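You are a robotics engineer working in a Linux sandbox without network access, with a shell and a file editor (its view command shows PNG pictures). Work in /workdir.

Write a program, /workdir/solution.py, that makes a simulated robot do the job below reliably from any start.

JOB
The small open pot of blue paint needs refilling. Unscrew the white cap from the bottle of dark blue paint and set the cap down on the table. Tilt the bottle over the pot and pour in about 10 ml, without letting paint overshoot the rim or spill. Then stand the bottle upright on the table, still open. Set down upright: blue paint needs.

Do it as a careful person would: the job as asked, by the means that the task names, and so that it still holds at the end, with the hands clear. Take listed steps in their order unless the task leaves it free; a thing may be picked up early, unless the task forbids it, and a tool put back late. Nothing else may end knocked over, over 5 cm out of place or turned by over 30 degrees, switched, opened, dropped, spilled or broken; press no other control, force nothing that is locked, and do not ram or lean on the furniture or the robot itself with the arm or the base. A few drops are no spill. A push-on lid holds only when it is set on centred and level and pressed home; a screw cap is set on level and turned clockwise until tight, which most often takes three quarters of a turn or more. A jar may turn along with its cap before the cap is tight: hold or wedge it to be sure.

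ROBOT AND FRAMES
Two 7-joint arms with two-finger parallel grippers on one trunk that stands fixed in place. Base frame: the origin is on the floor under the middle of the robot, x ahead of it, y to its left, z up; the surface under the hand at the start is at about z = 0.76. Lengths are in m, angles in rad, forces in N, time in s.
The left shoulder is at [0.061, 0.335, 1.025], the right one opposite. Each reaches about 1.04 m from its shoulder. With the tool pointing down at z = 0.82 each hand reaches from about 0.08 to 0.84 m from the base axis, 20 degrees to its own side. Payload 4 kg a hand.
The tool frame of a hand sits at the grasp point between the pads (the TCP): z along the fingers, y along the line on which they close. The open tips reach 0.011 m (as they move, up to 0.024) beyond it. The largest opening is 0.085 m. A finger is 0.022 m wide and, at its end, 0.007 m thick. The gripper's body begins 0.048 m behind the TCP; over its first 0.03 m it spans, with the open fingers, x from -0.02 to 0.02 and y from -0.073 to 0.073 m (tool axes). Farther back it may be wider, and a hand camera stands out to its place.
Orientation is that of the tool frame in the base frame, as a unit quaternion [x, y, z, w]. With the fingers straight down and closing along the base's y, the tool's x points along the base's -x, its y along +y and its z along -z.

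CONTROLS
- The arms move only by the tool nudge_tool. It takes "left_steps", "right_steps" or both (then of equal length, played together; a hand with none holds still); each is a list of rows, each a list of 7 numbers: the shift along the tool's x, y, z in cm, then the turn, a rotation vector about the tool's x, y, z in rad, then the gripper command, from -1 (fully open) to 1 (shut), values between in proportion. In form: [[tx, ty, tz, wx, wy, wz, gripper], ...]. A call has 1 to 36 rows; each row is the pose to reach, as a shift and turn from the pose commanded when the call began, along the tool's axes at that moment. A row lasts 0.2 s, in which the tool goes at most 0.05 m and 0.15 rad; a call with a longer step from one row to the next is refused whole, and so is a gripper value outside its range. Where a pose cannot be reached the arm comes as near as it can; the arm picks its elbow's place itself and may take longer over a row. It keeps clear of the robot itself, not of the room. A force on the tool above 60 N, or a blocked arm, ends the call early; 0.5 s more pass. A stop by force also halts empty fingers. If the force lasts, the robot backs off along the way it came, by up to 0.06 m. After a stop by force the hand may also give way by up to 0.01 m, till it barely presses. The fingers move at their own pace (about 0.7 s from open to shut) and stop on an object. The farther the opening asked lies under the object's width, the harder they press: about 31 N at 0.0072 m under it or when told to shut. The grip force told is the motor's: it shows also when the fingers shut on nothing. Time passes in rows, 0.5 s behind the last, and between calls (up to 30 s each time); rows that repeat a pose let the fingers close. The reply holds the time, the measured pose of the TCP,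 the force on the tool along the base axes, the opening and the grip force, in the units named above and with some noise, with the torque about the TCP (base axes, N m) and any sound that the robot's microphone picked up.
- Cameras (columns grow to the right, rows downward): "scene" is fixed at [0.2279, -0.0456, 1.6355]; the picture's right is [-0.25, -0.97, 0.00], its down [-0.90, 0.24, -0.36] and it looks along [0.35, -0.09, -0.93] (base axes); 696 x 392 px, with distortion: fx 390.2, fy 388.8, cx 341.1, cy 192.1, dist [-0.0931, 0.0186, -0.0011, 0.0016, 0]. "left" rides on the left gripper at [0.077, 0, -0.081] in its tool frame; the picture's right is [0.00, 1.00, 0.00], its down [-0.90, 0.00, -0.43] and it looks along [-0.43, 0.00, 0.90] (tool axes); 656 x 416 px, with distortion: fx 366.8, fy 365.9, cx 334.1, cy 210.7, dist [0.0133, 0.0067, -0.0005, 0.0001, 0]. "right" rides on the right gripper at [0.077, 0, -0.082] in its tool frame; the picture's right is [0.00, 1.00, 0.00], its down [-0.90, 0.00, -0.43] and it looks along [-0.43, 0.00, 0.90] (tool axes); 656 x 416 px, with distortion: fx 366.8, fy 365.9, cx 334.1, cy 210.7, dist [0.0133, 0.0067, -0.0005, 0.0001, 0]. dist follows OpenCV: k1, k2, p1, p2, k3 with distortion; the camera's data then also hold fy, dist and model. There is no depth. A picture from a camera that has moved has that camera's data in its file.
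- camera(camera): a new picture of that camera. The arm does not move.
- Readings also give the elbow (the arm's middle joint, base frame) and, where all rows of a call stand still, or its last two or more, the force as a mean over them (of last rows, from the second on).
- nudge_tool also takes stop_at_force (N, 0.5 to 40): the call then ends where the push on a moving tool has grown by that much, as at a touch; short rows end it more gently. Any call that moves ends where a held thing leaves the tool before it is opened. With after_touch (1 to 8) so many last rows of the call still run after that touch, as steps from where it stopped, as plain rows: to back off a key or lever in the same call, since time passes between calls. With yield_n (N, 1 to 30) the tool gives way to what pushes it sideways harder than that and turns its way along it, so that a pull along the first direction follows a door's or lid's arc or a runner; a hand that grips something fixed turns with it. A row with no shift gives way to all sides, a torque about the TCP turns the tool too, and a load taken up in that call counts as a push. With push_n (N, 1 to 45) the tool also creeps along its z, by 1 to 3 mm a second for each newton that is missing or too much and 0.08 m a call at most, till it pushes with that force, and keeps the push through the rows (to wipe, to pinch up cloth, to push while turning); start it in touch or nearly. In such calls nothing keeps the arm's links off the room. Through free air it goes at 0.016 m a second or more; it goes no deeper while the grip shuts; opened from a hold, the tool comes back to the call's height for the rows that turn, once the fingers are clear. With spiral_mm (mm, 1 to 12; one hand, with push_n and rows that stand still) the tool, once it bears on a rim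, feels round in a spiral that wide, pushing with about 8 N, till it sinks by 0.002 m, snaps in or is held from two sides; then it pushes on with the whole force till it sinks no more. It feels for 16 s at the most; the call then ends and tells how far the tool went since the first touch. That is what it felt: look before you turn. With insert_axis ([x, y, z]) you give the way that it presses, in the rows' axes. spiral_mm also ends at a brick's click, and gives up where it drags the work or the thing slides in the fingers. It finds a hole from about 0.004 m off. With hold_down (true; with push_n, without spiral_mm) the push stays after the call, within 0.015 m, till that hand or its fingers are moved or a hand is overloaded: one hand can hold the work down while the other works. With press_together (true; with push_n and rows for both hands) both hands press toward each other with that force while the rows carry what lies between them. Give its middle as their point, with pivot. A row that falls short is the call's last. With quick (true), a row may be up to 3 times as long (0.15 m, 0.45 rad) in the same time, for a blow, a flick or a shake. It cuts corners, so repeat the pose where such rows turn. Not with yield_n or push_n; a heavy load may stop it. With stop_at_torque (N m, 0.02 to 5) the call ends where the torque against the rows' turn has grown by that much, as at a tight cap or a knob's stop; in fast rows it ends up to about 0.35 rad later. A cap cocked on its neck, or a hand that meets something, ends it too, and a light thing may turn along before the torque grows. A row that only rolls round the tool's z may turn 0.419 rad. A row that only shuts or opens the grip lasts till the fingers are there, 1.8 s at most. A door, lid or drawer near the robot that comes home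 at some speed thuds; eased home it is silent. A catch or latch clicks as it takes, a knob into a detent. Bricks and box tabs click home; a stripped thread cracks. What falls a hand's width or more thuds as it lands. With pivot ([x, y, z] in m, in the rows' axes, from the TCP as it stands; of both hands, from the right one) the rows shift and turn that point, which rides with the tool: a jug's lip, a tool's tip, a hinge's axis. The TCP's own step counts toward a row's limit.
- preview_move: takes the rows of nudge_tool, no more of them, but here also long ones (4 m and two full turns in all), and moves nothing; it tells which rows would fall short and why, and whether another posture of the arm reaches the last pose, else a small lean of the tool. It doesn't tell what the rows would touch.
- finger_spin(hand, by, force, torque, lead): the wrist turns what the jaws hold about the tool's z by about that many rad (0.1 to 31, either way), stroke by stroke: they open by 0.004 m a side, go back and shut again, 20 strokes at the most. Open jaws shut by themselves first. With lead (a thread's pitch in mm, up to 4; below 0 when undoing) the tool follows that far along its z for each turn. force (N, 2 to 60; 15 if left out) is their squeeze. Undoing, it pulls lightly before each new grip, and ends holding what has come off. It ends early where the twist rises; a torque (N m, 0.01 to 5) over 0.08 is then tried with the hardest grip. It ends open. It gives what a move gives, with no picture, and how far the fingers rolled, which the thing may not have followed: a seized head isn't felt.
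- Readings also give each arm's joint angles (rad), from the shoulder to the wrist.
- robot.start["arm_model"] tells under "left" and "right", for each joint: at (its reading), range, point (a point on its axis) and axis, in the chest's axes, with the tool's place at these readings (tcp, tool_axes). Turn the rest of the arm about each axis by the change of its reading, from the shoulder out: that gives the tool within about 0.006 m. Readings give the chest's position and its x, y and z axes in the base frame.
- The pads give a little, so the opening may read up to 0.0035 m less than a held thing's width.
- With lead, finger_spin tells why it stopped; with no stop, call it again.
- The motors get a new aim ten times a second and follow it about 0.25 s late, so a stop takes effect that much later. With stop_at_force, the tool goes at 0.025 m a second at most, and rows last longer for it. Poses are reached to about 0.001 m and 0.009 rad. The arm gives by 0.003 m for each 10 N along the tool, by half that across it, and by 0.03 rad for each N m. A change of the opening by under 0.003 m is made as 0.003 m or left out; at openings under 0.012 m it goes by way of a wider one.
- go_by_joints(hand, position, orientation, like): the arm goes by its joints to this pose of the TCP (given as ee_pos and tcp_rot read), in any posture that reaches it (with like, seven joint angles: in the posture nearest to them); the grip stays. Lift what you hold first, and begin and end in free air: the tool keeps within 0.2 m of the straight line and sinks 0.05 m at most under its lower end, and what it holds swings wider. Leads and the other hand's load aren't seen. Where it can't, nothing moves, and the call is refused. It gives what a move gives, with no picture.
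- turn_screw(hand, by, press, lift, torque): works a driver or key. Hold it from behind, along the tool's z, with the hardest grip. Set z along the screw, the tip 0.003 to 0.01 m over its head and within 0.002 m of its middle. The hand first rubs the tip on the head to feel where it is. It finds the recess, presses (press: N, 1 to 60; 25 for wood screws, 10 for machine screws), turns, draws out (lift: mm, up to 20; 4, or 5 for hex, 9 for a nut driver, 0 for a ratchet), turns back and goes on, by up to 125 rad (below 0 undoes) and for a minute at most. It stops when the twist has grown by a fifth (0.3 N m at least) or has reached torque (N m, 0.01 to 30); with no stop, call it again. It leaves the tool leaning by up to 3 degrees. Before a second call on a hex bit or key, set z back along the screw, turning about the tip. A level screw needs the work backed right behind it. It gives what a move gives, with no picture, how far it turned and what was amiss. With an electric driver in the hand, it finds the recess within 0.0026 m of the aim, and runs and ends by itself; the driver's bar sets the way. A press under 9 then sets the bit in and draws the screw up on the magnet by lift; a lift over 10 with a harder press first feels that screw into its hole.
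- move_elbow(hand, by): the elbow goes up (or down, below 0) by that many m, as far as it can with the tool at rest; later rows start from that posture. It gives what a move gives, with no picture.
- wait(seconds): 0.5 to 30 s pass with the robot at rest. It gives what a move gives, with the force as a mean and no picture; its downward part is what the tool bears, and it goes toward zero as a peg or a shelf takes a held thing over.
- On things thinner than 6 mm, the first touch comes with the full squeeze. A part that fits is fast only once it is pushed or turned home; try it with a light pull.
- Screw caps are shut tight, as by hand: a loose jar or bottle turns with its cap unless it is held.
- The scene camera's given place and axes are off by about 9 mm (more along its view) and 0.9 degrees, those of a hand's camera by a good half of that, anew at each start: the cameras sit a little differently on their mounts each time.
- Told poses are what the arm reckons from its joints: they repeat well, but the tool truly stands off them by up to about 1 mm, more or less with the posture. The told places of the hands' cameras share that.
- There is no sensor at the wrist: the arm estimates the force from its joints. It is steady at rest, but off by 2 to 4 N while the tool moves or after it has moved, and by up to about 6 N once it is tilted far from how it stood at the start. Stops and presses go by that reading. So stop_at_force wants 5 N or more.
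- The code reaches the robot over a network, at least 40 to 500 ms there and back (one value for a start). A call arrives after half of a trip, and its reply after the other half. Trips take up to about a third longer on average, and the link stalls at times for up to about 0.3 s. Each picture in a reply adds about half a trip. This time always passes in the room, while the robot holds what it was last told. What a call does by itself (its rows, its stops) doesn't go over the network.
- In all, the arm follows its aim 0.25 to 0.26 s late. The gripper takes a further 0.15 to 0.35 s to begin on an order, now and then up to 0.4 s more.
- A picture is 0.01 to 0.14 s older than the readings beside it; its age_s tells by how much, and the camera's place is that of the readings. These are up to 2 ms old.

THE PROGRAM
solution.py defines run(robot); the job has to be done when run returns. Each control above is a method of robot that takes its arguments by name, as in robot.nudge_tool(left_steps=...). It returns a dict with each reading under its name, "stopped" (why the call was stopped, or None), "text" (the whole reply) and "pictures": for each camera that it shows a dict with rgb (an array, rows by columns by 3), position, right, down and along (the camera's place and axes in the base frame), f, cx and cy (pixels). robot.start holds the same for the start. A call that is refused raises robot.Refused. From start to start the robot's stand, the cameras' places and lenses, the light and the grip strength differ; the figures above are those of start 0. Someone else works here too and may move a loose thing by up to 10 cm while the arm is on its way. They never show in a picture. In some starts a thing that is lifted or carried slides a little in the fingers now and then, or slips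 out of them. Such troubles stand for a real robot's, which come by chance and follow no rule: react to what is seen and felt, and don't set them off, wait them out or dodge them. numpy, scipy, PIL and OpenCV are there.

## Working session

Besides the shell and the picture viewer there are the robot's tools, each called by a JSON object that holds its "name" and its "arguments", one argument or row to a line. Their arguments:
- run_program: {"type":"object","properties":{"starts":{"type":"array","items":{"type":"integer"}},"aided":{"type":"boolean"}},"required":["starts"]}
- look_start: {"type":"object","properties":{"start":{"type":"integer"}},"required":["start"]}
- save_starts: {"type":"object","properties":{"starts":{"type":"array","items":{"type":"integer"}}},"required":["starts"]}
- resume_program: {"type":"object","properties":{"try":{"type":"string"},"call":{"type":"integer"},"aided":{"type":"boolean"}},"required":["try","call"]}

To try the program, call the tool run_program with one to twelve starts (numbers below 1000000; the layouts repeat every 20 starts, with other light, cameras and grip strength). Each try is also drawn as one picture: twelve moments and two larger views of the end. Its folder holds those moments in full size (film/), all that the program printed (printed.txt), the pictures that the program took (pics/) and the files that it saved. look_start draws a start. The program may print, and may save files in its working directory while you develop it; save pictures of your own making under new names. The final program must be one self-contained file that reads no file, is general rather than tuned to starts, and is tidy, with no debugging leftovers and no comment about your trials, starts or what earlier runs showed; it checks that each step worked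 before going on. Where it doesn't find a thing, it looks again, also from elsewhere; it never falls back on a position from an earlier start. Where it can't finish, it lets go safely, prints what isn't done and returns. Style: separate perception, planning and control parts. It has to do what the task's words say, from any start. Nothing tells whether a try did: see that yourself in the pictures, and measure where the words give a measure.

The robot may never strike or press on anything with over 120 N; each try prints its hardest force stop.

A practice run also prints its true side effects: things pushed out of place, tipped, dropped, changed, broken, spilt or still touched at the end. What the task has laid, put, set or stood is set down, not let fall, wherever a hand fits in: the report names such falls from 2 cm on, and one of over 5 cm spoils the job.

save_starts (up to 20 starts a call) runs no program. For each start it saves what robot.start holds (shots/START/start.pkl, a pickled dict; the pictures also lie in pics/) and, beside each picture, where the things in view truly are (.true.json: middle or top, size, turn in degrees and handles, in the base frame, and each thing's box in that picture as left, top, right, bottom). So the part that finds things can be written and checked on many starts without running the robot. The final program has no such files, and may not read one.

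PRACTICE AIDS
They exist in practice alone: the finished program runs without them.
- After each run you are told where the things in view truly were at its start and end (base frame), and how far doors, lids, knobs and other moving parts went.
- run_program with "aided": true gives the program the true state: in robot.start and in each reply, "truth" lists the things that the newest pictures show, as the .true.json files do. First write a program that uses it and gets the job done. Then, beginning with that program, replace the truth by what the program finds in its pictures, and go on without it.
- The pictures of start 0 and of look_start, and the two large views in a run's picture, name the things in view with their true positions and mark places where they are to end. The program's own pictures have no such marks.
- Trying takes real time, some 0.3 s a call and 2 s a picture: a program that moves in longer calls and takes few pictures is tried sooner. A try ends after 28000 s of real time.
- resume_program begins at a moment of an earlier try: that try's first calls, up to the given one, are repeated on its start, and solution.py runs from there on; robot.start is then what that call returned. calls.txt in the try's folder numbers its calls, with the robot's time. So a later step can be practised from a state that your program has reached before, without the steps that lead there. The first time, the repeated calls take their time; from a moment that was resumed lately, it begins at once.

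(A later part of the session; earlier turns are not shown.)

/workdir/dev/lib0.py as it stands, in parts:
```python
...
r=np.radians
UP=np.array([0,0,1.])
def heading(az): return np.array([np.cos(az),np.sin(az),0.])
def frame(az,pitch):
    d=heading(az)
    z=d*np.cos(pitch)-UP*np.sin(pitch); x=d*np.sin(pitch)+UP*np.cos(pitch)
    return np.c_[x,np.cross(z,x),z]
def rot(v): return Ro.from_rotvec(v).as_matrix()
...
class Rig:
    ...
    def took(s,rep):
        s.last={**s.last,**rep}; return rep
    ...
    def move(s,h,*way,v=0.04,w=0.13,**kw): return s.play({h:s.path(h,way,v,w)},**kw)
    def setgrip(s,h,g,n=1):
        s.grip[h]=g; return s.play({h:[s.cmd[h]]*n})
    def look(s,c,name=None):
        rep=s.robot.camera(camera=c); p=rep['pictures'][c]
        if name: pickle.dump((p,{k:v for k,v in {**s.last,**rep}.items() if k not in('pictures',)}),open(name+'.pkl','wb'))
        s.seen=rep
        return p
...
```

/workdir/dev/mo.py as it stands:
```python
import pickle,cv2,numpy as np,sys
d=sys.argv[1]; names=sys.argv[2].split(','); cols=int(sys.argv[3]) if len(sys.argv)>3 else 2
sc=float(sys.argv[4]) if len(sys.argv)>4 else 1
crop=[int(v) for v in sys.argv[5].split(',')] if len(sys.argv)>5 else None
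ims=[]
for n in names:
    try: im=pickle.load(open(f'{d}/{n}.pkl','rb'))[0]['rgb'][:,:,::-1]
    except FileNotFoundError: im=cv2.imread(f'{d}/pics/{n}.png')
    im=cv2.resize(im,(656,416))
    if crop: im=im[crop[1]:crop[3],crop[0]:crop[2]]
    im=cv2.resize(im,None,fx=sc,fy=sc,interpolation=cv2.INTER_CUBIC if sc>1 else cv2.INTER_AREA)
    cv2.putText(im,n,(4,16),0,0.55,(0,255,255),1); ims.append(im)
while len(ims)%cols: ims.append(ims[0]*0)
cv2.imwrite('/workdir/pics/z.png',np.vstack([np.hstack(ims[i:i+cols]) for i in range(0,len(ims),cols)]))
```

{"name": "resume_program", "arguments": {
  "try": "002_start0",
  "call": 9,
  "aided": true
}}

```text
start 0: the program ran to its end; ended at 77 s after 13 calls; force stops 0; side effects: paint blue is still touched; paint blue/cap is still touched; picture: runs/003_start0/film.png
truly, at the start (base frame, m): blue paint bottle middle [0.49, 0.0, 0.81], turned -90.0 degrees; blue paint pot middle [0.49, -0.15, 0.774], turned -90.0 degrees; craft table top [0.72, -0.15, 0.76], turned -90.0 degrees; paint bottle cap middle [0.49, 0.0, 0.856], turned -90.0 degrees; small mixing cup middle [0.645, 0.195, 0.78], turned -90.0 degrees; bare oval cement stone middle [0.65, 0.31, 0.769], turned -102.0 degrees; pink pot lid middle [0.75, 0.185, 0.784], turned -90.0 degrees; left table drawer middle [0.519, 0.23, 0.659], slid to 0.0 (shut 0.0, open 0.32); paint bottle cap middle [0.815, 0.075, 0.856], turned -78.0 degrees; pink paint pot middle [0.75, 0.185, 0.773], turned -90.0 degrees; wooden stirring stick middle [0.703, 0.27, 0.761], turned -94.0 degrees; teal pot lid middle [0.765, 0.26, 0.784], turned -90.0 degrees; white paint bottle middle [0.815, 0.075, 0.81], turned -78.0 degrees; teal paint pot middle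 [0.765, 0.26, 0.773], turned -90.0 degrees
truly, at the end (base frame, m): blue paint bottle middle [0.489, -0.001, 0.812], turned -90.0 degrees; blue paint pot middle [0.49, -0.15, 0.774], turned -90.0 degrees; craft table top [0.72, -0.15, 0.76], turned -90.0 degrees; paint bottle cap middle [0.489, 0.0, 0.866], turned -74.0 degrees; small mixing cup middle [0.645, 0.195, 0.78], turned -90.0 degrees; left table drawer middle [0.519, 0.23, 0.659], slid to 0.0 (shut 0.0, open 0.32); paper towel middle [0.738, -0.138, 0.76], its own corners [[0.607, 0.01, 0.76], [0.589, -0.269, 0.76], [0.869, -0.287, 0.76], [0.887, -0.007, 0.76]], 100% lying open; paint palette middle [0.768, -0.078, 0.767], turned -96.0 degrees; slate blue oval stone middle [0.728, -0.17, 0.77], turned -87.0 degrees; pink pot lid middle [0.75, 0.185, 0.784], turned -90.0 degrees; pink paint pot middle [0.75, 0.185, 0.773], turned -90.0 degrees; white paint bottle middle [0.815, 0.075, 0.81], turned -78.0 degrees; paint bottle cap middle [0.815, 0.075, 0.856], turned -78.0 degrees; wooden stirring stick middle [0.703, 0.27, 0.761], turned -94.0 degrees; bare oval cement stone middle [0.65, 0.31, 0.769], turned -102.0 degrees; pink and white dotting tool middle [0.803, -0.206, 0.766], turned 4.0 degrees
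truly, parts that move: left table drawer slides from 0 (shut) to 320 (open) mm: 0 at the start, 0 to 0 on the way, 0 at the end
 play right 4 t=16.6 [0.4903 0.0009 0.9095] err 0.0011 0.002 F [-1.5, -1.4, 1.5] w 0.0426 0.1 q [ 0.25  0.8  -0.78  1.34  0.57  1.23  2.42] None []
 play right 5 t=20.8 [0.4898 0.0002 0.8636] err 0.0005 0.005 F [-0.3, -0.5, 0.7] w 0.0426 0.0 q [ 0.26  0.86 -0.75  1.4   0.61  1.13  2.39] None []
 play right 1 t=23.8 [0.4899 0.0003 0.864 ] err 0.0003 0.005 F [-0.2, -0.5, 0.8] w 0.0224 30.4 q [ 0.26  0.85 -0.75  1.4   0.61  1.13  2.39] None []
[('blue paint bottle', [0.49, 0.0, 0.81], -90.0, 0), ('blue paint pot', [0.49, -0.15, 0.774], -90.0, 0), ('paint bottle cap', [0.49, 0.0, 0.856], -90.0, 0)]
clock: 55.0 | left_ee_pos: [0.489, -0.0006, 0.8021] | left_tcp_rot: [0.543, -0.541, 0.454, 0.454] | left_force: [1.9, -3.6, 1.9] | left_mean force: [1.52, -3.53, 1.52] | left_moment: [0.47, -0.11, 0.05] | left_width: 0.0338 | left_gripper_force: 30.6 | right_ee_pos: [0.4898, -0.0005, 0.8668] | right_tcp_rot: [-0.101, 0.995, -0.001, 0.002] | right_force: [-1.5, -1.7, 0.2] | right_mean force: [-1.44, -1.54, 0.63] | right_moment: [0.29, -0.34, 0.03] | right_width: 0.0338 | right_gripper_force: 0.0 | right_joint angles: [0.271, 0.838, -0.726, 1.4, 0.585, 1.122, 2.257] | fingers rolled: -3.002 | strokes: 3
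[('blue paint bottle', [0.489, -0.001, 0.812], -90.0, 0), ('blue paint pot', [0.49, -0.15, 0.774], -90.0, 0), ('paint bottle cap', [0.489, -0.001, 0.86], 67.0, 0)]
clock: 75.8 | left_ee_pos: [0.4891, -0.0005, 0.8021] | left_tcp_rot: [0.542, -0.542, 0.454, 0.454] | left_force: [1.9, -5.2, 1.2] | left_moment: [0.2, -0.06, 0.17] | left_width: 0.0338 | left_gripper_force: 30.7 | right_ee_pos: [0.4885, -0.0005, 0.8735] | right_tcp_rot: [-0.434, 0.901, -0.001, 0.002] | right_force: [-0.6, -1.9, -1.0] | right_moment: [0.32, -0.4, 0.02] | right_width: 0.022 | right_gripper_force: 30.6 | right_joint angles: [0.197, 0.89, -0.904, 1.396, 0.719, 1.196, 2.861] | fingers rolled: -3.84 | strokes: 2 | stopped: it has come off its thread and is still held
[('blue paint bottle', [0.489, -0.001, 0.812], -90.0, 0), ('blue paint pot', [0.49, -0.15, 0.774], -90.0, 0), ('paint bottle cap', [0.489, 0.0, 0.866], -74.0, 0)]
```

```bash
cd /workdir; cat runs/003_start0/calls.txt; python3 dev/mo.py runs/003_start0 a,b,c,e,f,g
```

```text
1 5.6 s nudge_tool
2 6.0 s camera
3 6.7 s camera
4 8.2 s nudge_tool
5 8.7 s camera
6 9.4 s camera
7 10.1 s preview_move
8 11.8 s nudge_tool
9 14.7 s nudge_tool
10 16.6 s nudge_tool
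11 17.2 s camera
12 17.8 s camera
13 20.8 s nudge_tool
14 21.3 s camera
15 21.9 s camera
16 23.8 s nudge_tool
17 24.3 s camera
18 55.0 s finger_spin
19 55.5 s camera
20 75.8 s finger_spin
21 76.2 s camera
22 76.9 s camera
```

View /workdir/pics/z.png

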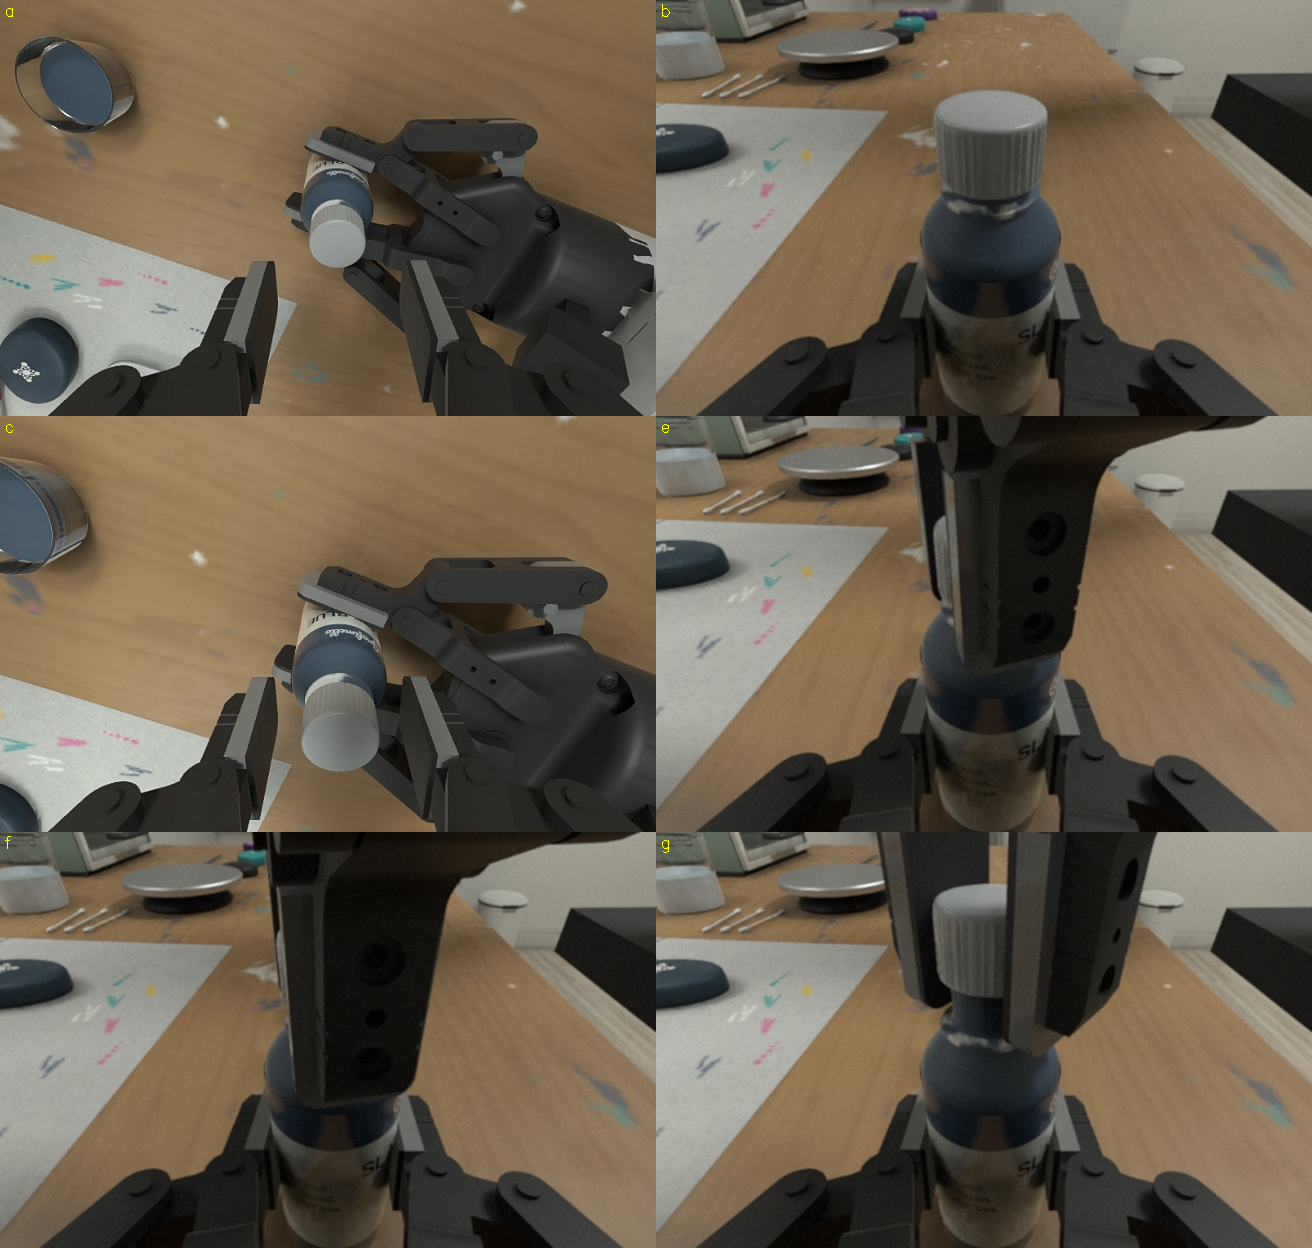

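```bash
cd /workdir/dev; cat >> lib0.py <<'E'
def show(rep):
    print(' | '.join(l for l in rep['text'].split('\n') if not l.startswith(('left_j','chest','left_el','right_el')))[:1200])
def tr(g):
    print([(t['name'],t['centre'],t['yaw'],t['tilt']) for t in g.seen.get('truth',[]) if 'blue p' in t['name'] or ('cap' in t['name'] and t['centre'][0]<0.7)])
CAM=np.array([0.077,0,-0.081])
def viewpose(target,az,elev,dist,under=False,off=0.0):
    """camera looks along az, down by elev, at target; off: target that far above the optical axis"""
    c=target-dist*(heading(az)*np.cos(elev)-UP*np.sin(elev))
    F=frame(az+np.pi,np.pi-(elev+r(25.5)-off)) if under else frame(az,elev-r(25.5)+off)
    return c-F@CAM,F
E
cat > e3.py <<'E'
def run(robot):
    g=Rig(robot); g.grip['left']=1; g.grip['right']=1
    b=np.array([0.49,0,0.76]); pot=np.array([0.49,-0.15,0.76])
    p,F=g.cmd['right']
    g.move('right',(p+UP*0.04,F),v=0.01)
    g.look('left','a'); g.look('right','b')
    c=np.array([0.41,-0.08,0.76]); F=frame(r(180),r(90))
    g.move('right',(c+UP*0.15,F),(c+UP*0.035,F))
    g.move('right',(c+UP*0.012,F),v=0.002,stop_at_force=6)
    g.setgrip('right',0);g.look('right','c');tr(g)
    g.move('right',(c+UP*0.15,F))
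    g.grip['right']=-1
    t=pot+UP*0.018
    for i,(e,d) in enumerate(((50,0.16),(35,0.16),(22,0.17))):
        P=viewpose(t,r(30),r(e),d,under=True)
        print(P[0])
        g.move('right',(P[0]+UP*0.05,P[1]),P)
        g.look('right','v%d'%i)
E
cat lib0.py e3.py > ../solution.py
```

```text
(no output)
```

{"name": "resume_program", "arguments": {
  "try": "003_start0",
  "call": 20,
  "aided": true
}}

```text
start 0: the program ran to its end; ended at 98 s after 14 calls; force stops 0; side effects: paint blue is still touched; picture: runs/004_start0/film.png
truly, at the start (base frame, m): blue paint bottle middle [0.49, 0.0, 0.81], turned -90.0 degrees; blue paint pot middle [0.49, -0.15, 0.774], turned -90.0 degrees; craft table top [0.72, -0.15, 0.76], turned -90.0 degrees; paint bottle cap middle [0.49, 0.0, 0.856], turned -90.0 degrees; small mixing cup middle [0.645, 0.195, 0.78], turned -90.0 degrees; bare oval cement stone middle [0.65, 0.31, 0.769], turned -102.0 degrees; pink pot lid middle [0.75, 0.185, 0.784], turned -90.0 degrees; left table drawer middle [0.519, 0.23, 0.659], slid to 0.0 (shut 0.0, open 0.32); paint bottle cap middle [0.815, 0.075, 0.856], turned -78.0 degrees; pink paint pot middle [0.75, 0.185, 0.773], turned -90.0 degrees; wooden stirring stick middle [0.703, 0.27, 0.761], turned -94.0 degrees; teal pot lid middle [0.765, 0.26, 0.784], turned -90.0 degrees; white paint bottle middle [0.815, 0.075, 0.81], turned -78.0 degrees; teal paint pot middle [0.765, 0.26, 0.773], turned -90.0 degrees
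truly, at the end (base frame, m): blue paint bottle middle [0.489, -0.001, 0.812], turned -90.0 degrees; blue paint pot middle [0.49, -0.15, 0.774], turned -90.0 degrees; craft table top [0.72, -0.15, 0.76], turned -90.0 degrees; paint bottle cap middle [0.41, -0.085, 0.767], turned -125.0 degrees; small mixing cup middle [0.645, 0.195, 0.78], turned -90.0 degrees; left table drawer middle [0.519, 0.23, 0.659], slid to 0.0 (shut 0.0, open 0.32); paper towel middle [0.738, -0.138, 0.76], its own corners [[0.607, 0.01, 0.76], [0.589, -0.269, 0.76], [0.869, -0.287, 0.76], [0.887, -0.007, 0.76]], 100% lying open; paint palette middle [0.768, -0.078, 0.767], turned -96.0 degrees; slate blue oval stone middle [0.728, -0.17, 0.77], turned -87.0 degrees; pink pot lid middle [0.75, 0.185, 0.784], turned -90.0 degrees; pink paint pot middle [0.75, 0.185, 0.773], turned -90.0 degrees; white paint bottle middle [0.815, 0.075, 0.81], turned -78.0 degrees; paint bottle cap middle [0.815, 0.075, 0.856], turned -78.0 degrees; wooden stirring stick middle [0.703, 0.27, 0.761], turned -94.0 degrees; turntable plate middle [0.68, -0.42, 0.788], turned to -0.0 degrees (shut 0.0, open 360.0); cotton swab middle [0.741, -0.335, 0.762], turned -100.0 degrees
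truly, parts that move: left table drawer slides from 0 (shut) to 320 (open) mm: 0 at the start, 0 to 0 on the way, 0 at the end; turntable plate turns from 0 (shut) to 360 (open) degrees: -0 at the start, -0 to -0 on the way, -0 at the end
 play right 5 t=77.8 [ 0.4879 -0.0004  0.9145] err 0.0013 0.000 F [-0.6, -1.1, 0.0] w 0.022 30.8 q [ 0.19  0.84 -0.93  1.34  0.68  1.28  2.89] None []
 play right 10 t=82.1 [ 0.4102 -0.0809  0.7944] err 0.0011 0.008 F [-1.0, -1.5, 0.9] w 0.022 31.1 q [ 0.19  0.75 -0.64  1.88  0.65  0.73  1.95] None []
 play right 12 t=84.7 [ 0.4107 -0.0803  0.7841] err 0.0121 0.008 F [-0.9, -1.0, 2.1] w 0.022 31.3 q [ 0.2   0.77 -0.62  1.88  0.67  0.71  1.93] stopped in row 9 (right hand): the force on the tool changed by as much as was asked; the commanded pose now lies on the row's line, as far along as the tool got []
 play right 1 t=86.3 [ 0.4108 -0.0803  0.7841] err 0.0001 0.000 F [-0.7, -1.1, 1.4] w 0.0433 0.1 q [ 0.2   0.77 -0.62  1.88  0.67  0.71  1.93] None []
[('blue paint bottle', [0.489, -0.001, 0.812], -90.0, 0), ('blue paint pot', [0.49, -0.15, 0.774], -90.0, 0), ('paint bottle cap', [0.41, -0.085, 0.767], -125.0, 0)]
 play right 4 t=88.6 [ 0.409  -0.0797  0.9099] err 0.0010 0.004 F [-1.3, -1.0, 1.2] w 0.0433 0.1 q [ 0.09  0.57 -0.8   1.75  0.47  1.02  2.08] None []
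[ 0.4831 -0.154   0.8414]
 play right 7 t=90.9 [ 0.482  -0.1539  0.8418] err 0.0011 0.007 F [-1.2, -0.9, 1.8] w 0.0851 0.1 q [-0.17  0.63 -0.77  2.01  0.86  0.55  2.49] None []
[ 0.4691 -0.1621  0.8372]
 play right 5 t=93.9 [ 0.4681 -0.1623  0.8369] err 0.0010 0.006 F [-1.7, -0.6, 0.5] w 0.0851 0.1 q [ 0.53  0.46  0.28  2.35  0.94 -0.27  2.36] None []
[ 0.4501 -0.1731  0.834 ]
 play right 4 t=97.0 [ 0.453  -0.1714  0.8789] err 0.0450 0.038 F [-1.7, 0.1, -0.5] w 0.0851 0.1 q [ 0.22  0.36 -0.05  2.53  0.33 -0.46  3.04] None []
```

```bash
cd /workdir; python3 dev/mo.py runs/004_start0 a,b,c,v0,v1,v2 3 1.3 170,20,500,380
```

```text
(no output)
```

View /workdir/pics/z.png

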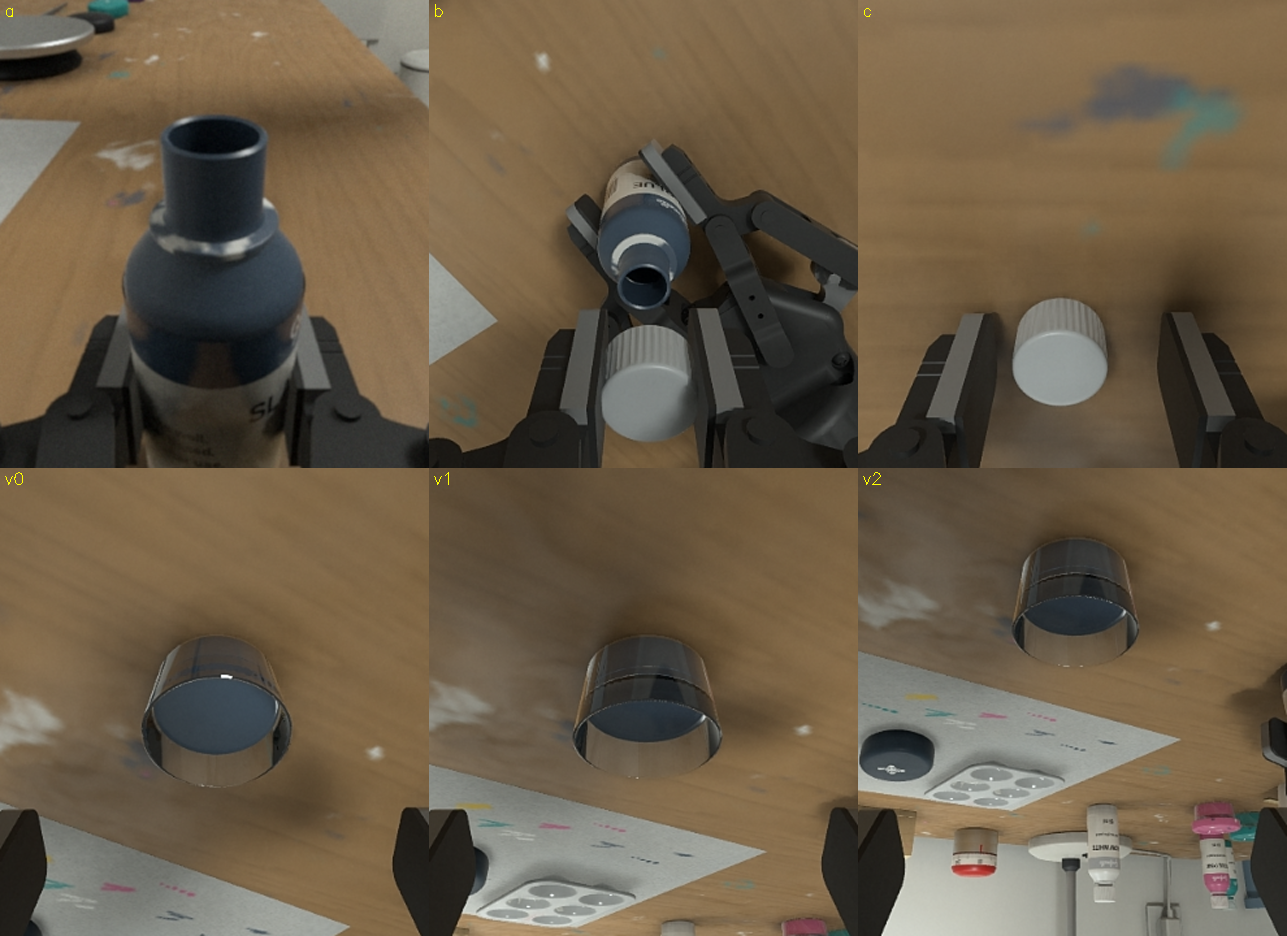

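```bash
cd /workdir/dev; cat > e4.py <<'E'
def run(robot):
    g=Rig(robot); g.grip['left']=1
    pot=np.array([0.49,-0.15,0.76])
    p0,F0=g.cmd['left']
    top=np.array([0.489,-0.001,0.862]); d=heading(r(-130)); lip=top+0.008*d
    ax=np.cross(UP,d)
    def pose(t):
        t=r(t); M=rot(ax*t)
        z=max(0.788+0.022,0.76+0.01+0.1*np.cos(t)+0.0085*np.sin(t))
        L=pot-0.006*d; L[2]=z
        return L-M@(lip-p0),M@F0
    P=viewpose(pot+UP*0.018,r(90),r(50),0.17,off=r(12)); print(P[0])
    g.move('right',(np.array([0.49,-0.25,0.92]),frame(r(90),r(90))),(P[0]+UP*0.05,P[1]),P)
    g.look('right','r00')
    a=pose(0); g.move('left',(p0+UP*0.06,F0),(a[0]+UP*0.04,a[1]),v=0.02)
    g.move('left',*[(pose(t)[0]+UP*0.04*(1-t/50),pose(t)[1]) for t in range(5,51,5)],w=0.1)
    g.look('left','l50');g.look('right','r50');tr(g)
    for t in range(53,99,3):
        g.move('left',pose(t-1.5),pose(t))
        g.look('right','r%d'%t)
        if t%2: g.look('left','l%d'%t)
        else: robot.wait(seconds=0.5)
    tr(g)
E
cat lib0.py e4.py > ../solution.py; cat ../runs/004_start0/calls.txt | tail -15
```

```text
20 75.8 s finger_spin
21 77.8 s nudge_tool
22 78.2 s camera
23 78.9 s camera
24 82.1 s nudge_tool
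25 84.7 s nudge_tool
26 86.3 s nudge_tool
27 86.7 s camera
28 88.6 s nudge_tool
29 90.9 s nudge_tool
30 91.3 s camera
31 93.9 s nudge_tool
32 94.3 s camera
33 97.0 s nudge_tool
34 97.4 s camera
```

{"name": "resume_program", "arguments": {
  "try": "004_start0",
  "call": 28,
  "aided": true
}}

```text
start 0: the program ran to its end; ended at 151 s after 54 calls; force stops 0; side effects: paint blue tipped; paint blue is still touched; picture: runs/005_start0/film.png
truly, at the start (base frame, m): blue paint bottle middle [0.49, 0.0, 0.81], turned -90.0 degrees; blue paint pot middle [0.49, -0.15, 0.774], turned -90.0 degrees; craft table top [0.72, -0.15, 0.76], turned -90.0 degrees; paint bottle cap middle [0.49, 0.0, 0.856], turned -90.0 degrees; small mixing cup middle [0.645, 0.195, 0.78], turned -90.0 degrees; bare oval cement stone middle [0.65, 0.31, 0.769], turned -102.0 degrees; pink pot lid middle [0.75, 0.185, 0.784], turned -90.0 degrees; left table drawer middle [0.519, 0.23, 0.659], slid to 0.0 (shut 0.0, open 0.32); paint bottle cap middle [0.815, 0.075, 0.856], turned -78.0 degrees; pink paint pot middle [0.75, 0.185, 0.773], turned -90.0 degrees; wooden stirring stick middle [0.703, 0.27, 0.761], turned -94.0 degrees; teal pot lid middle [0.765, 0.26, 0.784], turned -90.0 degrees; white paint bottle middle [0.815, 0.075, 0.81], turned -78.0 degrees; teal paint pot middle [0.765, 0.26, 0.773], turned -90.0 degrees
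truly, at the end (base frame, m): blue paint bottle middle [0.525, -0.109, 0.825], turned -31.0 degrees; blue paint pot middle [0.49, -0.15, 0.774], turned -90.0 degrees; craft table top [0.72, -0.15, 0.76], turned -90.0 degrees; paint bottle cap middle [0.41, -0.085, 0.767], turned -125.0 degrees; slate blue oval stone middle [0.728, -0.17, 0.77], turned -87.0 degrees; paper towel middle [0.738, -0.138, 0.76], its own corners [[0.607, 0.01, 0.76], [0.589, -0.269, 0.76], [0.869, -0.287, 0.76], [0.887, -0.007, 0.76]], 100% lying open; paint palette middle [0.768, -0.078, 0.767], turned -96.0 degrees; turntable plate middle [0.68, -0.42, 0.788], turned to -0.0 degrees (shut 0.0, open 360.0); cotton swab middle [0.741, -0.335, 0.762], turned -100.0 degrees; cotton swab middle [0.763, -0.335, 0.762], turned -93.0 degrees; pink and white dotting tool middle [0.803, -0.206, 0.766], turned 4.0 degrees; cotton swab middle [0.785, -0.335, 0.762], turned -86.0 degrees; small mixing cup middle [0.645, 0.195, 0.78], turned -90.0 degrees; right table drawer middle [0.519, -0.53, 0.659], slid to 0.0 (shut 0.0, open 0.32); white paint bottle middle [0.815, 0.075, 0.81], turned -78.0 degrees; paint bottle cap middle [0.815, 0.075, 0.856], turned -78.0 degrees
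truly, parts that move: left table drawer slides from 0 (shut) to 320 (open) mm: 0 at the start, 0 to 0 on the way, 0 at the end; turntable plate turns from 0 (shut) to 360 (open) degrees: -0 at the start, -0 to -0 on the way, -0 at the end; right table drawer slides from 0 (shut) to 320 (open) mm: 0 at the start, 0 to 0 on the way, 0 at the end
.8 q [-0.02  1.11 -0.95  1.84 -0.86 -0.3   2.62] None []
 play left 2 t=106.0 [ 0.5288 -0.103   0.8066] err 0.0008 0.003 F [1.6, -1.6, 0.2] w 0.0338 30.8 q [ 0.02  1.08 -0.91  1.85 -0.89 -0.32  2.62] None []
 play left 2 t=109.4 [ 0.53   -0.103   0.8054] err 0.0007 0.005 F [-0.9, -1.8, 0.8] w 0.0338 30.8 q [ 0.05  1.06 -0.89  1.85 -0.88 -0.36  2.62] None []
 play left 2 t=112.0 [ 0.5308 -0.1015  0.8041] err 0.0006 0.003 F [0.6, -2.2, 0.8] w 0.0338 31.5 q [ 0.09  1.03 -0.86  1.86 -0.91 -0.39  2.64] None []
 play left 2 t=115.4 [ 0.5312 -0.1004  0.8022] err 0.0005 0.003 F [1.5, -2.3, 0.4] w 0.0338 31.1 q [ 0.12  1.02 -0.85  1.86 -0.93 -0.44  2.66] None []
 play left 2 t=118.1 [ 0.5313 -0.1003  0.8008] err 0.0007 0.003 F [-0.1, -1.3, 0.7] w 0.0338 30.7 q [ 0.16  1.   -0.81  1.86 -0.95 -0.46  2.67] None []
 play left 2 t=121.7 [ 0.5326 -0.0993  0.7992] err 0.0006 0.002 F [0.1, -1.2, 0.6] w 0.0338 31.3 q [ 0.2   0.99 -0.79  1.86 -0.96 -0.5   2.68] None []
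 play left 2 t=124.3 [ 0.532  -0.0995  0.8016] err 0.0007 0.004 F [0.6, -2.2, 0.7] w 0.0338 31.1 q [ 0.24  0.97 -0.78  1.86 -1.   -0.55  2.71] None []
 play left 2 t=127.6 [ 0.5325 -0.0991  0.8043] err 0.0005 0.005 F [-0.5, -0.5, -0.1] w 0.0338 30.8 q [ 0.28  0.95 -0.74  1.86 -1.04 -0.57  2.73] None []
 play left 2 t=130.3 [ 0.533  -0.0992  0.8081] err 0.0005 0.004 F [-0.1, -0.3, 1.2] w 0.0338 30.9 q [ 0.33  0.93 -0.71  1.85 -1.08 -0.6   2.76] None []
 play left 2 t=133.8 [ 0.5329 -0.0985  0.8108] err 0.0004 0.004 F [0.6, -1.8, -0.4] w 0.0338 31.2 q [ 0.37  0.92 -0.69  1.85 -1.12 -0.64  2.79] None []
 play left 2 t=136.5 [ 0.5331 -0.0983  0.814 ] err 0.0007 0.007 F [-0.3, -0.8, 0.5] w 0.0338 30.8 q [ 0.4   0.91 -0.67  1.85 -1.13 -0.67  2.8 ] None []
 play left 2 t=139.9 [ 0.533  -0.0991  0.8177] err 0.0005 0.004 F [-0.7, -0.9, 0.2] w 0.0338 31.0 q [ 0.44  0.9  -0.66  1.84 -1.18 -0.72  2.86] None []
 play left 2 t=142.5 [ 0.5322 -0.0994  0.8211] err 0.0007 0.007 F [-0.8, -1.5, 0.7] w 0.0338 31.2 q [ 0.48  0.9  -0.65  1.83 -1.2  -0.76  2.88] None []
 play left 2 t=146.0 [ 0.5321 -0.0993  0.8242] err 0.0009 0.006 F [0.1, -1.4, 0.8] w 0.0338 30.9 q [ 0.52  0.9  -0.62  1.83 -1.22 -0.81  2.89] None []
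 play left 2 t=148.7 [ 0.5317 -0.1006  0.8273] err 0.0007 0.006 F [-0.6, -1.2, -1.4] w 0.0338 30.6 q [ 0.56  0.9  -0.6   1.82 -1.25 -0.85  2.93] None []
[('blue paint bottle', [0.525, -0.109, 0.825], -31.0, 98), ('blue paint pot', [0.49, -0.15, 0.774], -90.0, 0), ('paint bottle cap', [0.41, -0.085, 0.767], -125.0, 0)]
```

```bash
cd /workdir; head -8 runs/005_start0/printed.txt | cut -c1-200; python3 dev/mo.py runs/005_start0 r50,r62,r68,r71,r74,r77,r80,r83,r86,r89,r92,r98 4 1.4 230,0,460,200; cp pics/z.png pics/z1.png;  python3 dev/mo.py runs/005_start0 r00,l50,l71,l89 2 0.9
```

```text
[ 0.49   -0.24    0.7981]
 play right 23 t=94.1 [ 0.4896 -0.2395  0.7974] err 0.0010 0.008 F [-2.0, -1.0, 0.1] w 0.0851 0.1 q [-0.84  1.14 -0.77  1.8  -0.29  0.73  2.13] None []
 play left 10 t=97.8 [ 0.4998 -0.1392  0.8501] err 0.0007 0.002 F [0.7, -4.7, 1.5] w 0.0338 30.3 q [-0.23  1.49 -1.02  1.7  -1.27  0.4   2.87] None []
 play left 10 t=100.7 [ 0.5268 -0.1057  0.8089] err 0.0006 0.005 F [2.0, -1.6, 1.5] w 0.0338 30.9 q [-0.05  1.13 -0.97  1.84 -0.87 -0.26  2.62] None []
[('blue paint bottle', [0.522, -0.112, 0.815], -78.0, 50), ('blue paint pot', [0.49, -0.15, 0.774], -90.0, 0), ('paint bottle cap', [0.41, -0.085, 0.767], -125.0, 0)]
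 play left 2 t=103.3 [ 0.5277 -0.1049  0.8079] err 0.0007 0.006 F [0.9, -1.8, 1.6] w 0.0338 30.8 q [-0.02  1.11 -0.95  1.84 -0.86 -0.3   2.62] None []
 play left 2 t=106.0 [ 0.5288 -0.103   0.8066] err 0.0008 0.003 F [1.6, -1.6, 0.2] w 0.0338 30.8 q [ 0.02  1.08 -0.91  1.85 -0.89 -0.32  2.62] None []
 play left 2 t=109.4 [ 0.53   -0.103   0.8054] err 0.0007 0.005 F [-0.9, -1.8, 0.8] w 0.0338 30.8 q [ 0.05  1.06 -0.89  1.85 -0.88 -0.36  2.62] None []
```

View /workdir/pics/z1.png

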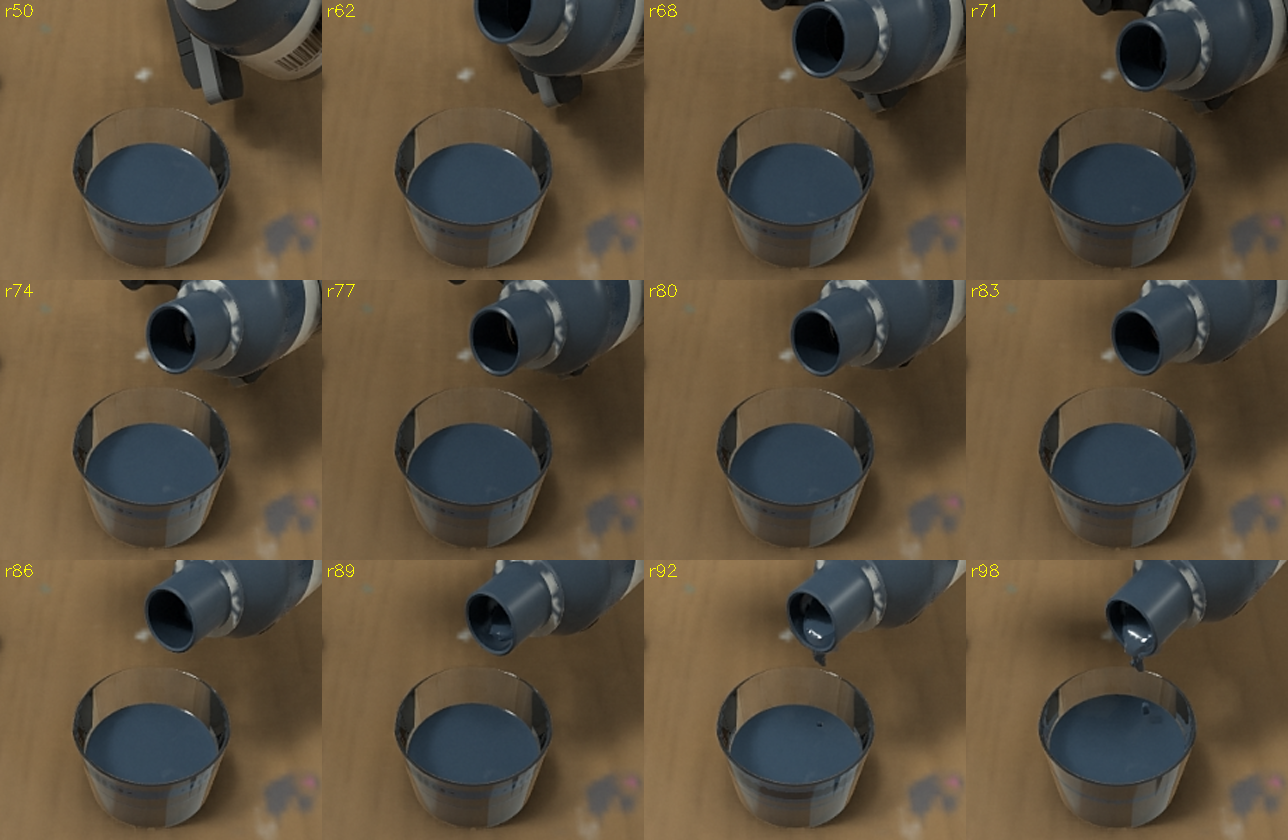

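View /workdir/pics/z.png

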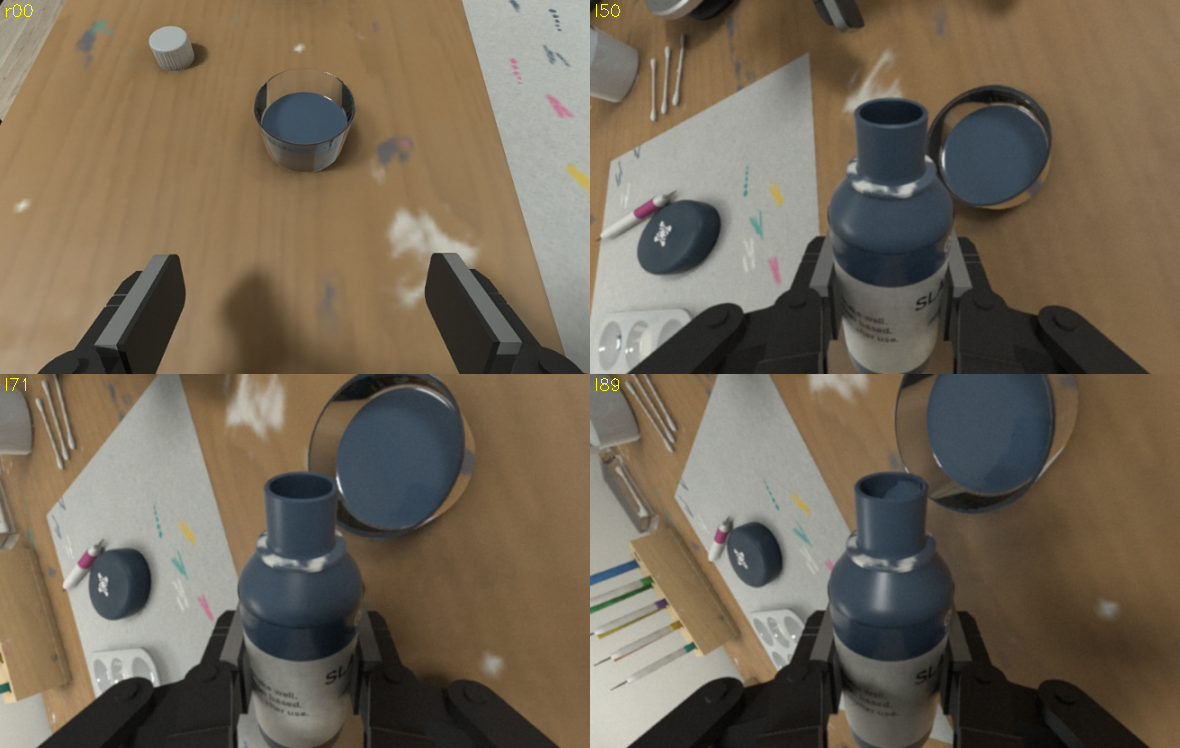

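```bash
cd /workdir/dev; cat > vis0.py <<'E'
import numpy as np,cv2,pickle
from scipy.spatial.transform import Rotation as Ro
from scipy.optimize import least_squares
from scipy.ndimage import map_coordinates
np.set_printoptions(precision=4,suppress=True,linewidth=170)
def load(p): return pickle.load(open('/workdir/runs/'+p+'.pkl','rb'))
class Cam:
    def __init__(s,p,off=np.zeros(6)):
        s.p=p; s.rgb=p['rgb'].astype(np.float32)
        R=np.c_[p['right'],p['down'],p['along']]; s.c=np.array(p['position'])+R@off[:3]; s.R=R@Ro.from_rotvec(off[3:]).as_matrix()
        s.K=np.array([[p['f'],0,p['cx']],[0,p['fy'],p['cy']],[0,0,1.]]); s.D=np.array(p['dist'],float)
    def proj(s,P):
        q=(np.asarray(P)-s.c)@s.R; x=q[...,0]/q[...,2];y=q[...,1]/q[...,2]; k1,k2,p1,p2,k3=s.D
        r2=x*x+y*y; g=1+r2*(k1+r2*(k2+r2*k3))
        return np.stack([s.K[0,0]*(x*g+2*p1*x*y+p2*(r2+2*x*x))+s.K[0,2], s.K[1,1]*(y*g+p1*(r2+2*y*y)+2*p2*x*y)+s.K[1,2]],-1)
    def rays(s,uv):
        n=cv2.undistortPoints(np.asarray(uv,float).reshape(-1,1,2),s.K,s.D).reshape(-1,2)
        return np.c_[n,np.ones(len(n))]@s.R.T
    def onplane(s,uv,z):
        d=s.rays(uv); return s.c+d*((z-s.c[2])/d[:,2])[:,None]
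def circle(c,r,z,a=None):
    if a is None: a=np.linspace(0,2*np.pi,90)
    return np.c_[c[0]+r*np.cos(a),c[1]+r*np.sin(a),np.full(len(a),z)]
def draw(cam,curves,box,sc=4,pts=()):
    im=cv2.resize(cam.p['rgb'][box[1]:box[3],box[0]:box[2],::-1],None,fx=sc,fy=sc,interpolation=cv2.INTER_CUBIC)
    for C in curves:
        for u in (cam.proj(C)-box[:2]+0.5)*sc-0.5: cv2.circle(im,(int(round(u[0])),int(round(u[1]))),0,(0,255,0),1)
    for P in pts:
        for u in (np.asarray(P)-box[:2]+0.5)*sc-0.5: cv2.circle(im,(int(round(u[0])),int(round(u[1]))),1,(0,0,255),-1)
    return im
E
cat > t1.py <<'E'
from vis0 import *
names=['002_start0/b','003_start0/a','004_start0/v0','004_start0/v1','004_start0/v2','005_start0/r00']
ims=[]
c=np.array([0.49,-0.15])
for n in names:
    p,_=load(n); cam=Cam(p); u=cam.proj([0.49,-0.15,0.774]).astype(int); u=np.clip(u,70,[586,346])
    ims.append(draw(cam,[circle(c,0.024,0.788),circle(c,0.024,0.76)],np.r_[u-70,u+70],3))
cv2.imwrite('/workdir/pics/z.png',np.vstack([np.hstack(ims[:3]),np.hstack(ims[3:])]))
E
python3 t1.py
```

```text
(no output)
```

View /workdir/pics/z.png

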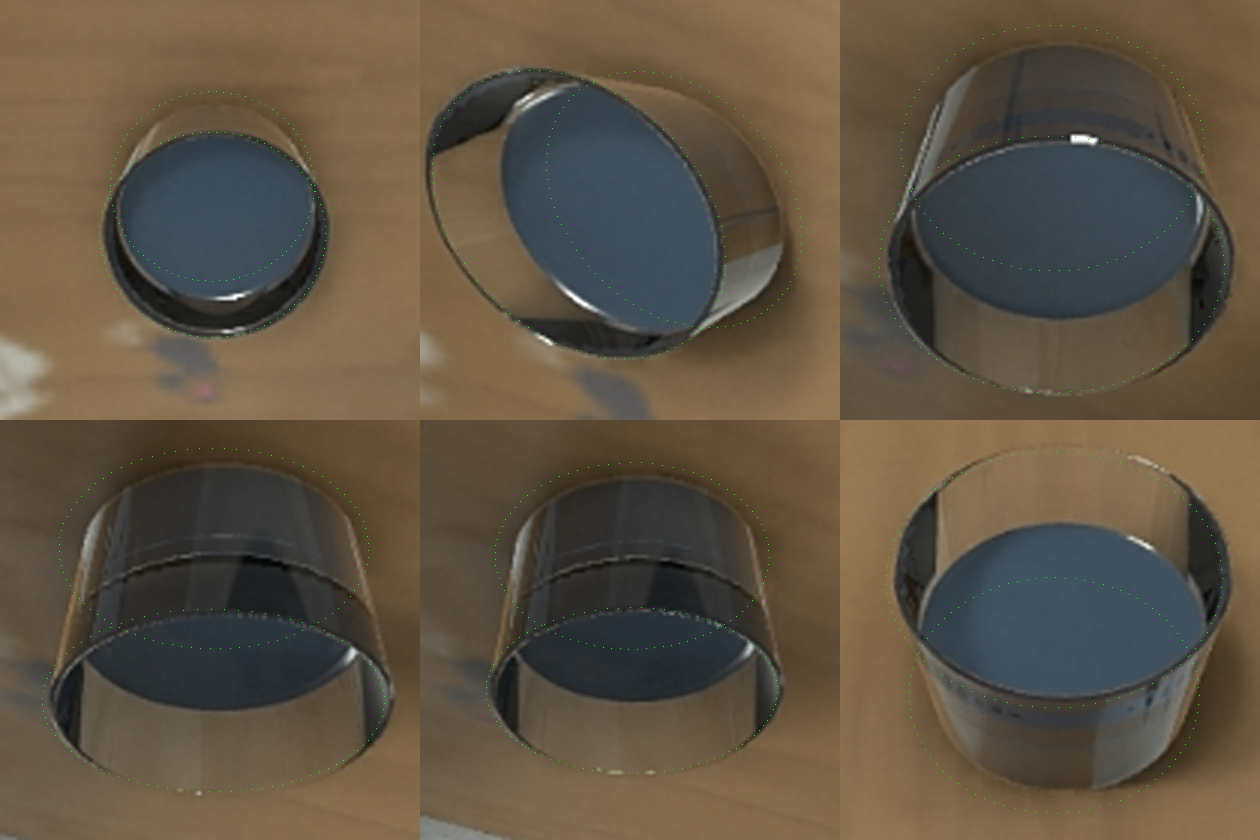

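```bash
cd /workdir/dev; cat > t2.py <<'E'
from vis0 import *
from scipy import ndimage as ni
def lens(cam,P,n=120):
    u=cam.proj(P); rgb=cam.rgb
    ref=np.median(rgb[int(u[1])-3:int(u[1])+4,int(u[0])-3:int(u[0])+4].reshape(-1,3),0)
    s=(rgb[...,2]-rgb[...,0])
    out=[]
    for a in np.linspace(0,2*np.pi,n,endpoint=False):
        t=np.arange(0,80,0.25); uv=u+t[:,None]*[np.cos(a),np.sin(a)]
        v=map_coordinates(s,[uv[:,1],uv[:,0]],order=1)
        i=np.argmax(v<0.35*(ref[2]-ref[0]))
        g=-ni.gaussian_filter1d(v,2.5,order=1); lo=max(i-8,0); j=lo+np.argmax(g[lo:i+8])
        out.append(uv[j])
    return np.array(out),ref
c=np.array([0.49,-0.15])
names=['002_start0/b','003_start0/a','004_start0/v0','004_start0/v1','005_start0/r00','005_start0/r50']
D=[]
for n in names:
    p,_=load(n); cam=Cam(p); k=(cam.c[:2]-c)/(cam.c[2]-0.773); k/=np.linalg.norm(k)
    uv,ref=lens(cam,np.r_[c-k*(0.011 if 'v1' in n else 0.004),0.773]); print(n,ref); D.append((p,uv))
def res(x,D):
    o=[]
    for p,uv in D:
        cam=Cam(p,x[3:9])
        a=np.linalg.norm(cam.onplane(uv,x[0])[:,:2]-c,axis=1)-x[1]
        b=np.linalg.norm(cam.onplane(uv,0.788)[:,:2]-c,axis=1)-x[2]
        o.append(np.maximum(a,b)*1000)
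    return np.r_[np.concatenate(o),x[3:6]*50,x[6:9]*20]
r=least_squares(res,np.r_[0.773,0.021,0.023,np.zeros(6)],args=(D,),loss='cauchy',f_scale=0.25,x_scale=0.001); print(r.x*1000,np.median(abs(r.fun)))
x=r.x
ims=[]
for p,uv in D:
    cam=Cam(p,x[3:]); u=cam.proj([0.49,-0.15,0.774]).astype(int); u=np.clip(u,70,[586,346])
    ims.append(draw(cam,[circle(c,0.024,0.788),circle(c,x[1],x[0]),circle(c,0.0205,0.76)],np.r_[u-70,u+70],3,[uv]))
cv2.imwrite('/workdir/pics/z.png',np.vstack([np.hstack(ims[:3]),np.hstack(ims[3:])]))
for t in (86,89,92,95,98):
    p,_=load('005_start0/r%d'%t); cam=Cam(p,x[3:]); uv,_=lens(cam,np.r_[c+[0,0.003],0.773])
    q=least_squares(lambda y:res(np.r_[y,x[2:]],[(p,uv)]),x[:2],loss='cauchy',f_scale=0.25,x_scale=0.001); print(t,q.x*1000)
E
python3 t2.py
```

```text
002_start0/b [63. 78. 92.]
003_start0/a [62. 78. 92.]
004_start0/v0 [58. 69. 78.]
004_start0/v1 [44. 51. 56.]
005_start0/r00 [65. 82. 97.]
005_start0/r50 [55. 73. 89.]
[774.818   21.4172  22.4264  -2.1259   0.0043   1.0066  -1.729    4.7856   4.2662] 0.16506330411227357
86 [774.9929  21.197 ]
89 [775.0271  21.1819]
92 [774.5873  21.0499]
95 [776.3001  21.2838]
98 [778.8042  21.5503]
```

```bash
cd /workdir/dev; tail -14 ../runs/005_start0/calls.txt
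```

```text
69 136.9 s camera
70 138.5 s wait
71 139.9 s nudge_tool
72 140.3 s camera
73 140.9 s camera
74 142.5 s nudge_tool
75 143.0 s camera
76 144.6 s wait
77 146.0 s nudge_tool
78 146.5 s camera
79 147.2 s camera
80 148.7 s nudge_tool
81 149.2 s camera
82 150.9 s wait
```

```bash
cd /workdir/dev; cat > e5.py <<'E'
def run(robot):
    g=Rig(robot); g.grip['left']=1
    pot=np.array([0.49,-0.15,0.76])
    p0,F0=np.array([0.489,-0.0005,0.802]),frame(r(-90),r(10))
    top=np.array([0.489,-0.001,0.862]); d=heading(r(-130)); lip=top+0.008*d
    ax=np.cross(UP,d)
    def pose(t):
        t=r(t); M=rot(ax*t)
        z=max(0.788+0.022,0.76+0.01+0.1*np.cos(t)+0.0085*np.sin(t))
        L=pot-0.006*d; L[2]=z
        return L-M@(lip-p0),M@F0
    n=[0]
    def shot(t):
        g.look('right','s%02d'%n[0]); print('shot',n[0],t,g.seen['taken'],g.last['clock']); n[0]+=1
    for t,waits in ((89,(0,4,8)),(92,(0,0,1,2,4,8)),(96,(0,0,0,1,2,4,8)),(100,(0,0,0,1,2,4)),(70,(0,1,4))):
        g.move('left',pose(t))
        for w in waits:
            if w: g.took(robot.wait(seconds=w))
            shot(t)
E
cat lib0.py e5.py > ../solution.py
```

```text
(no output)
```

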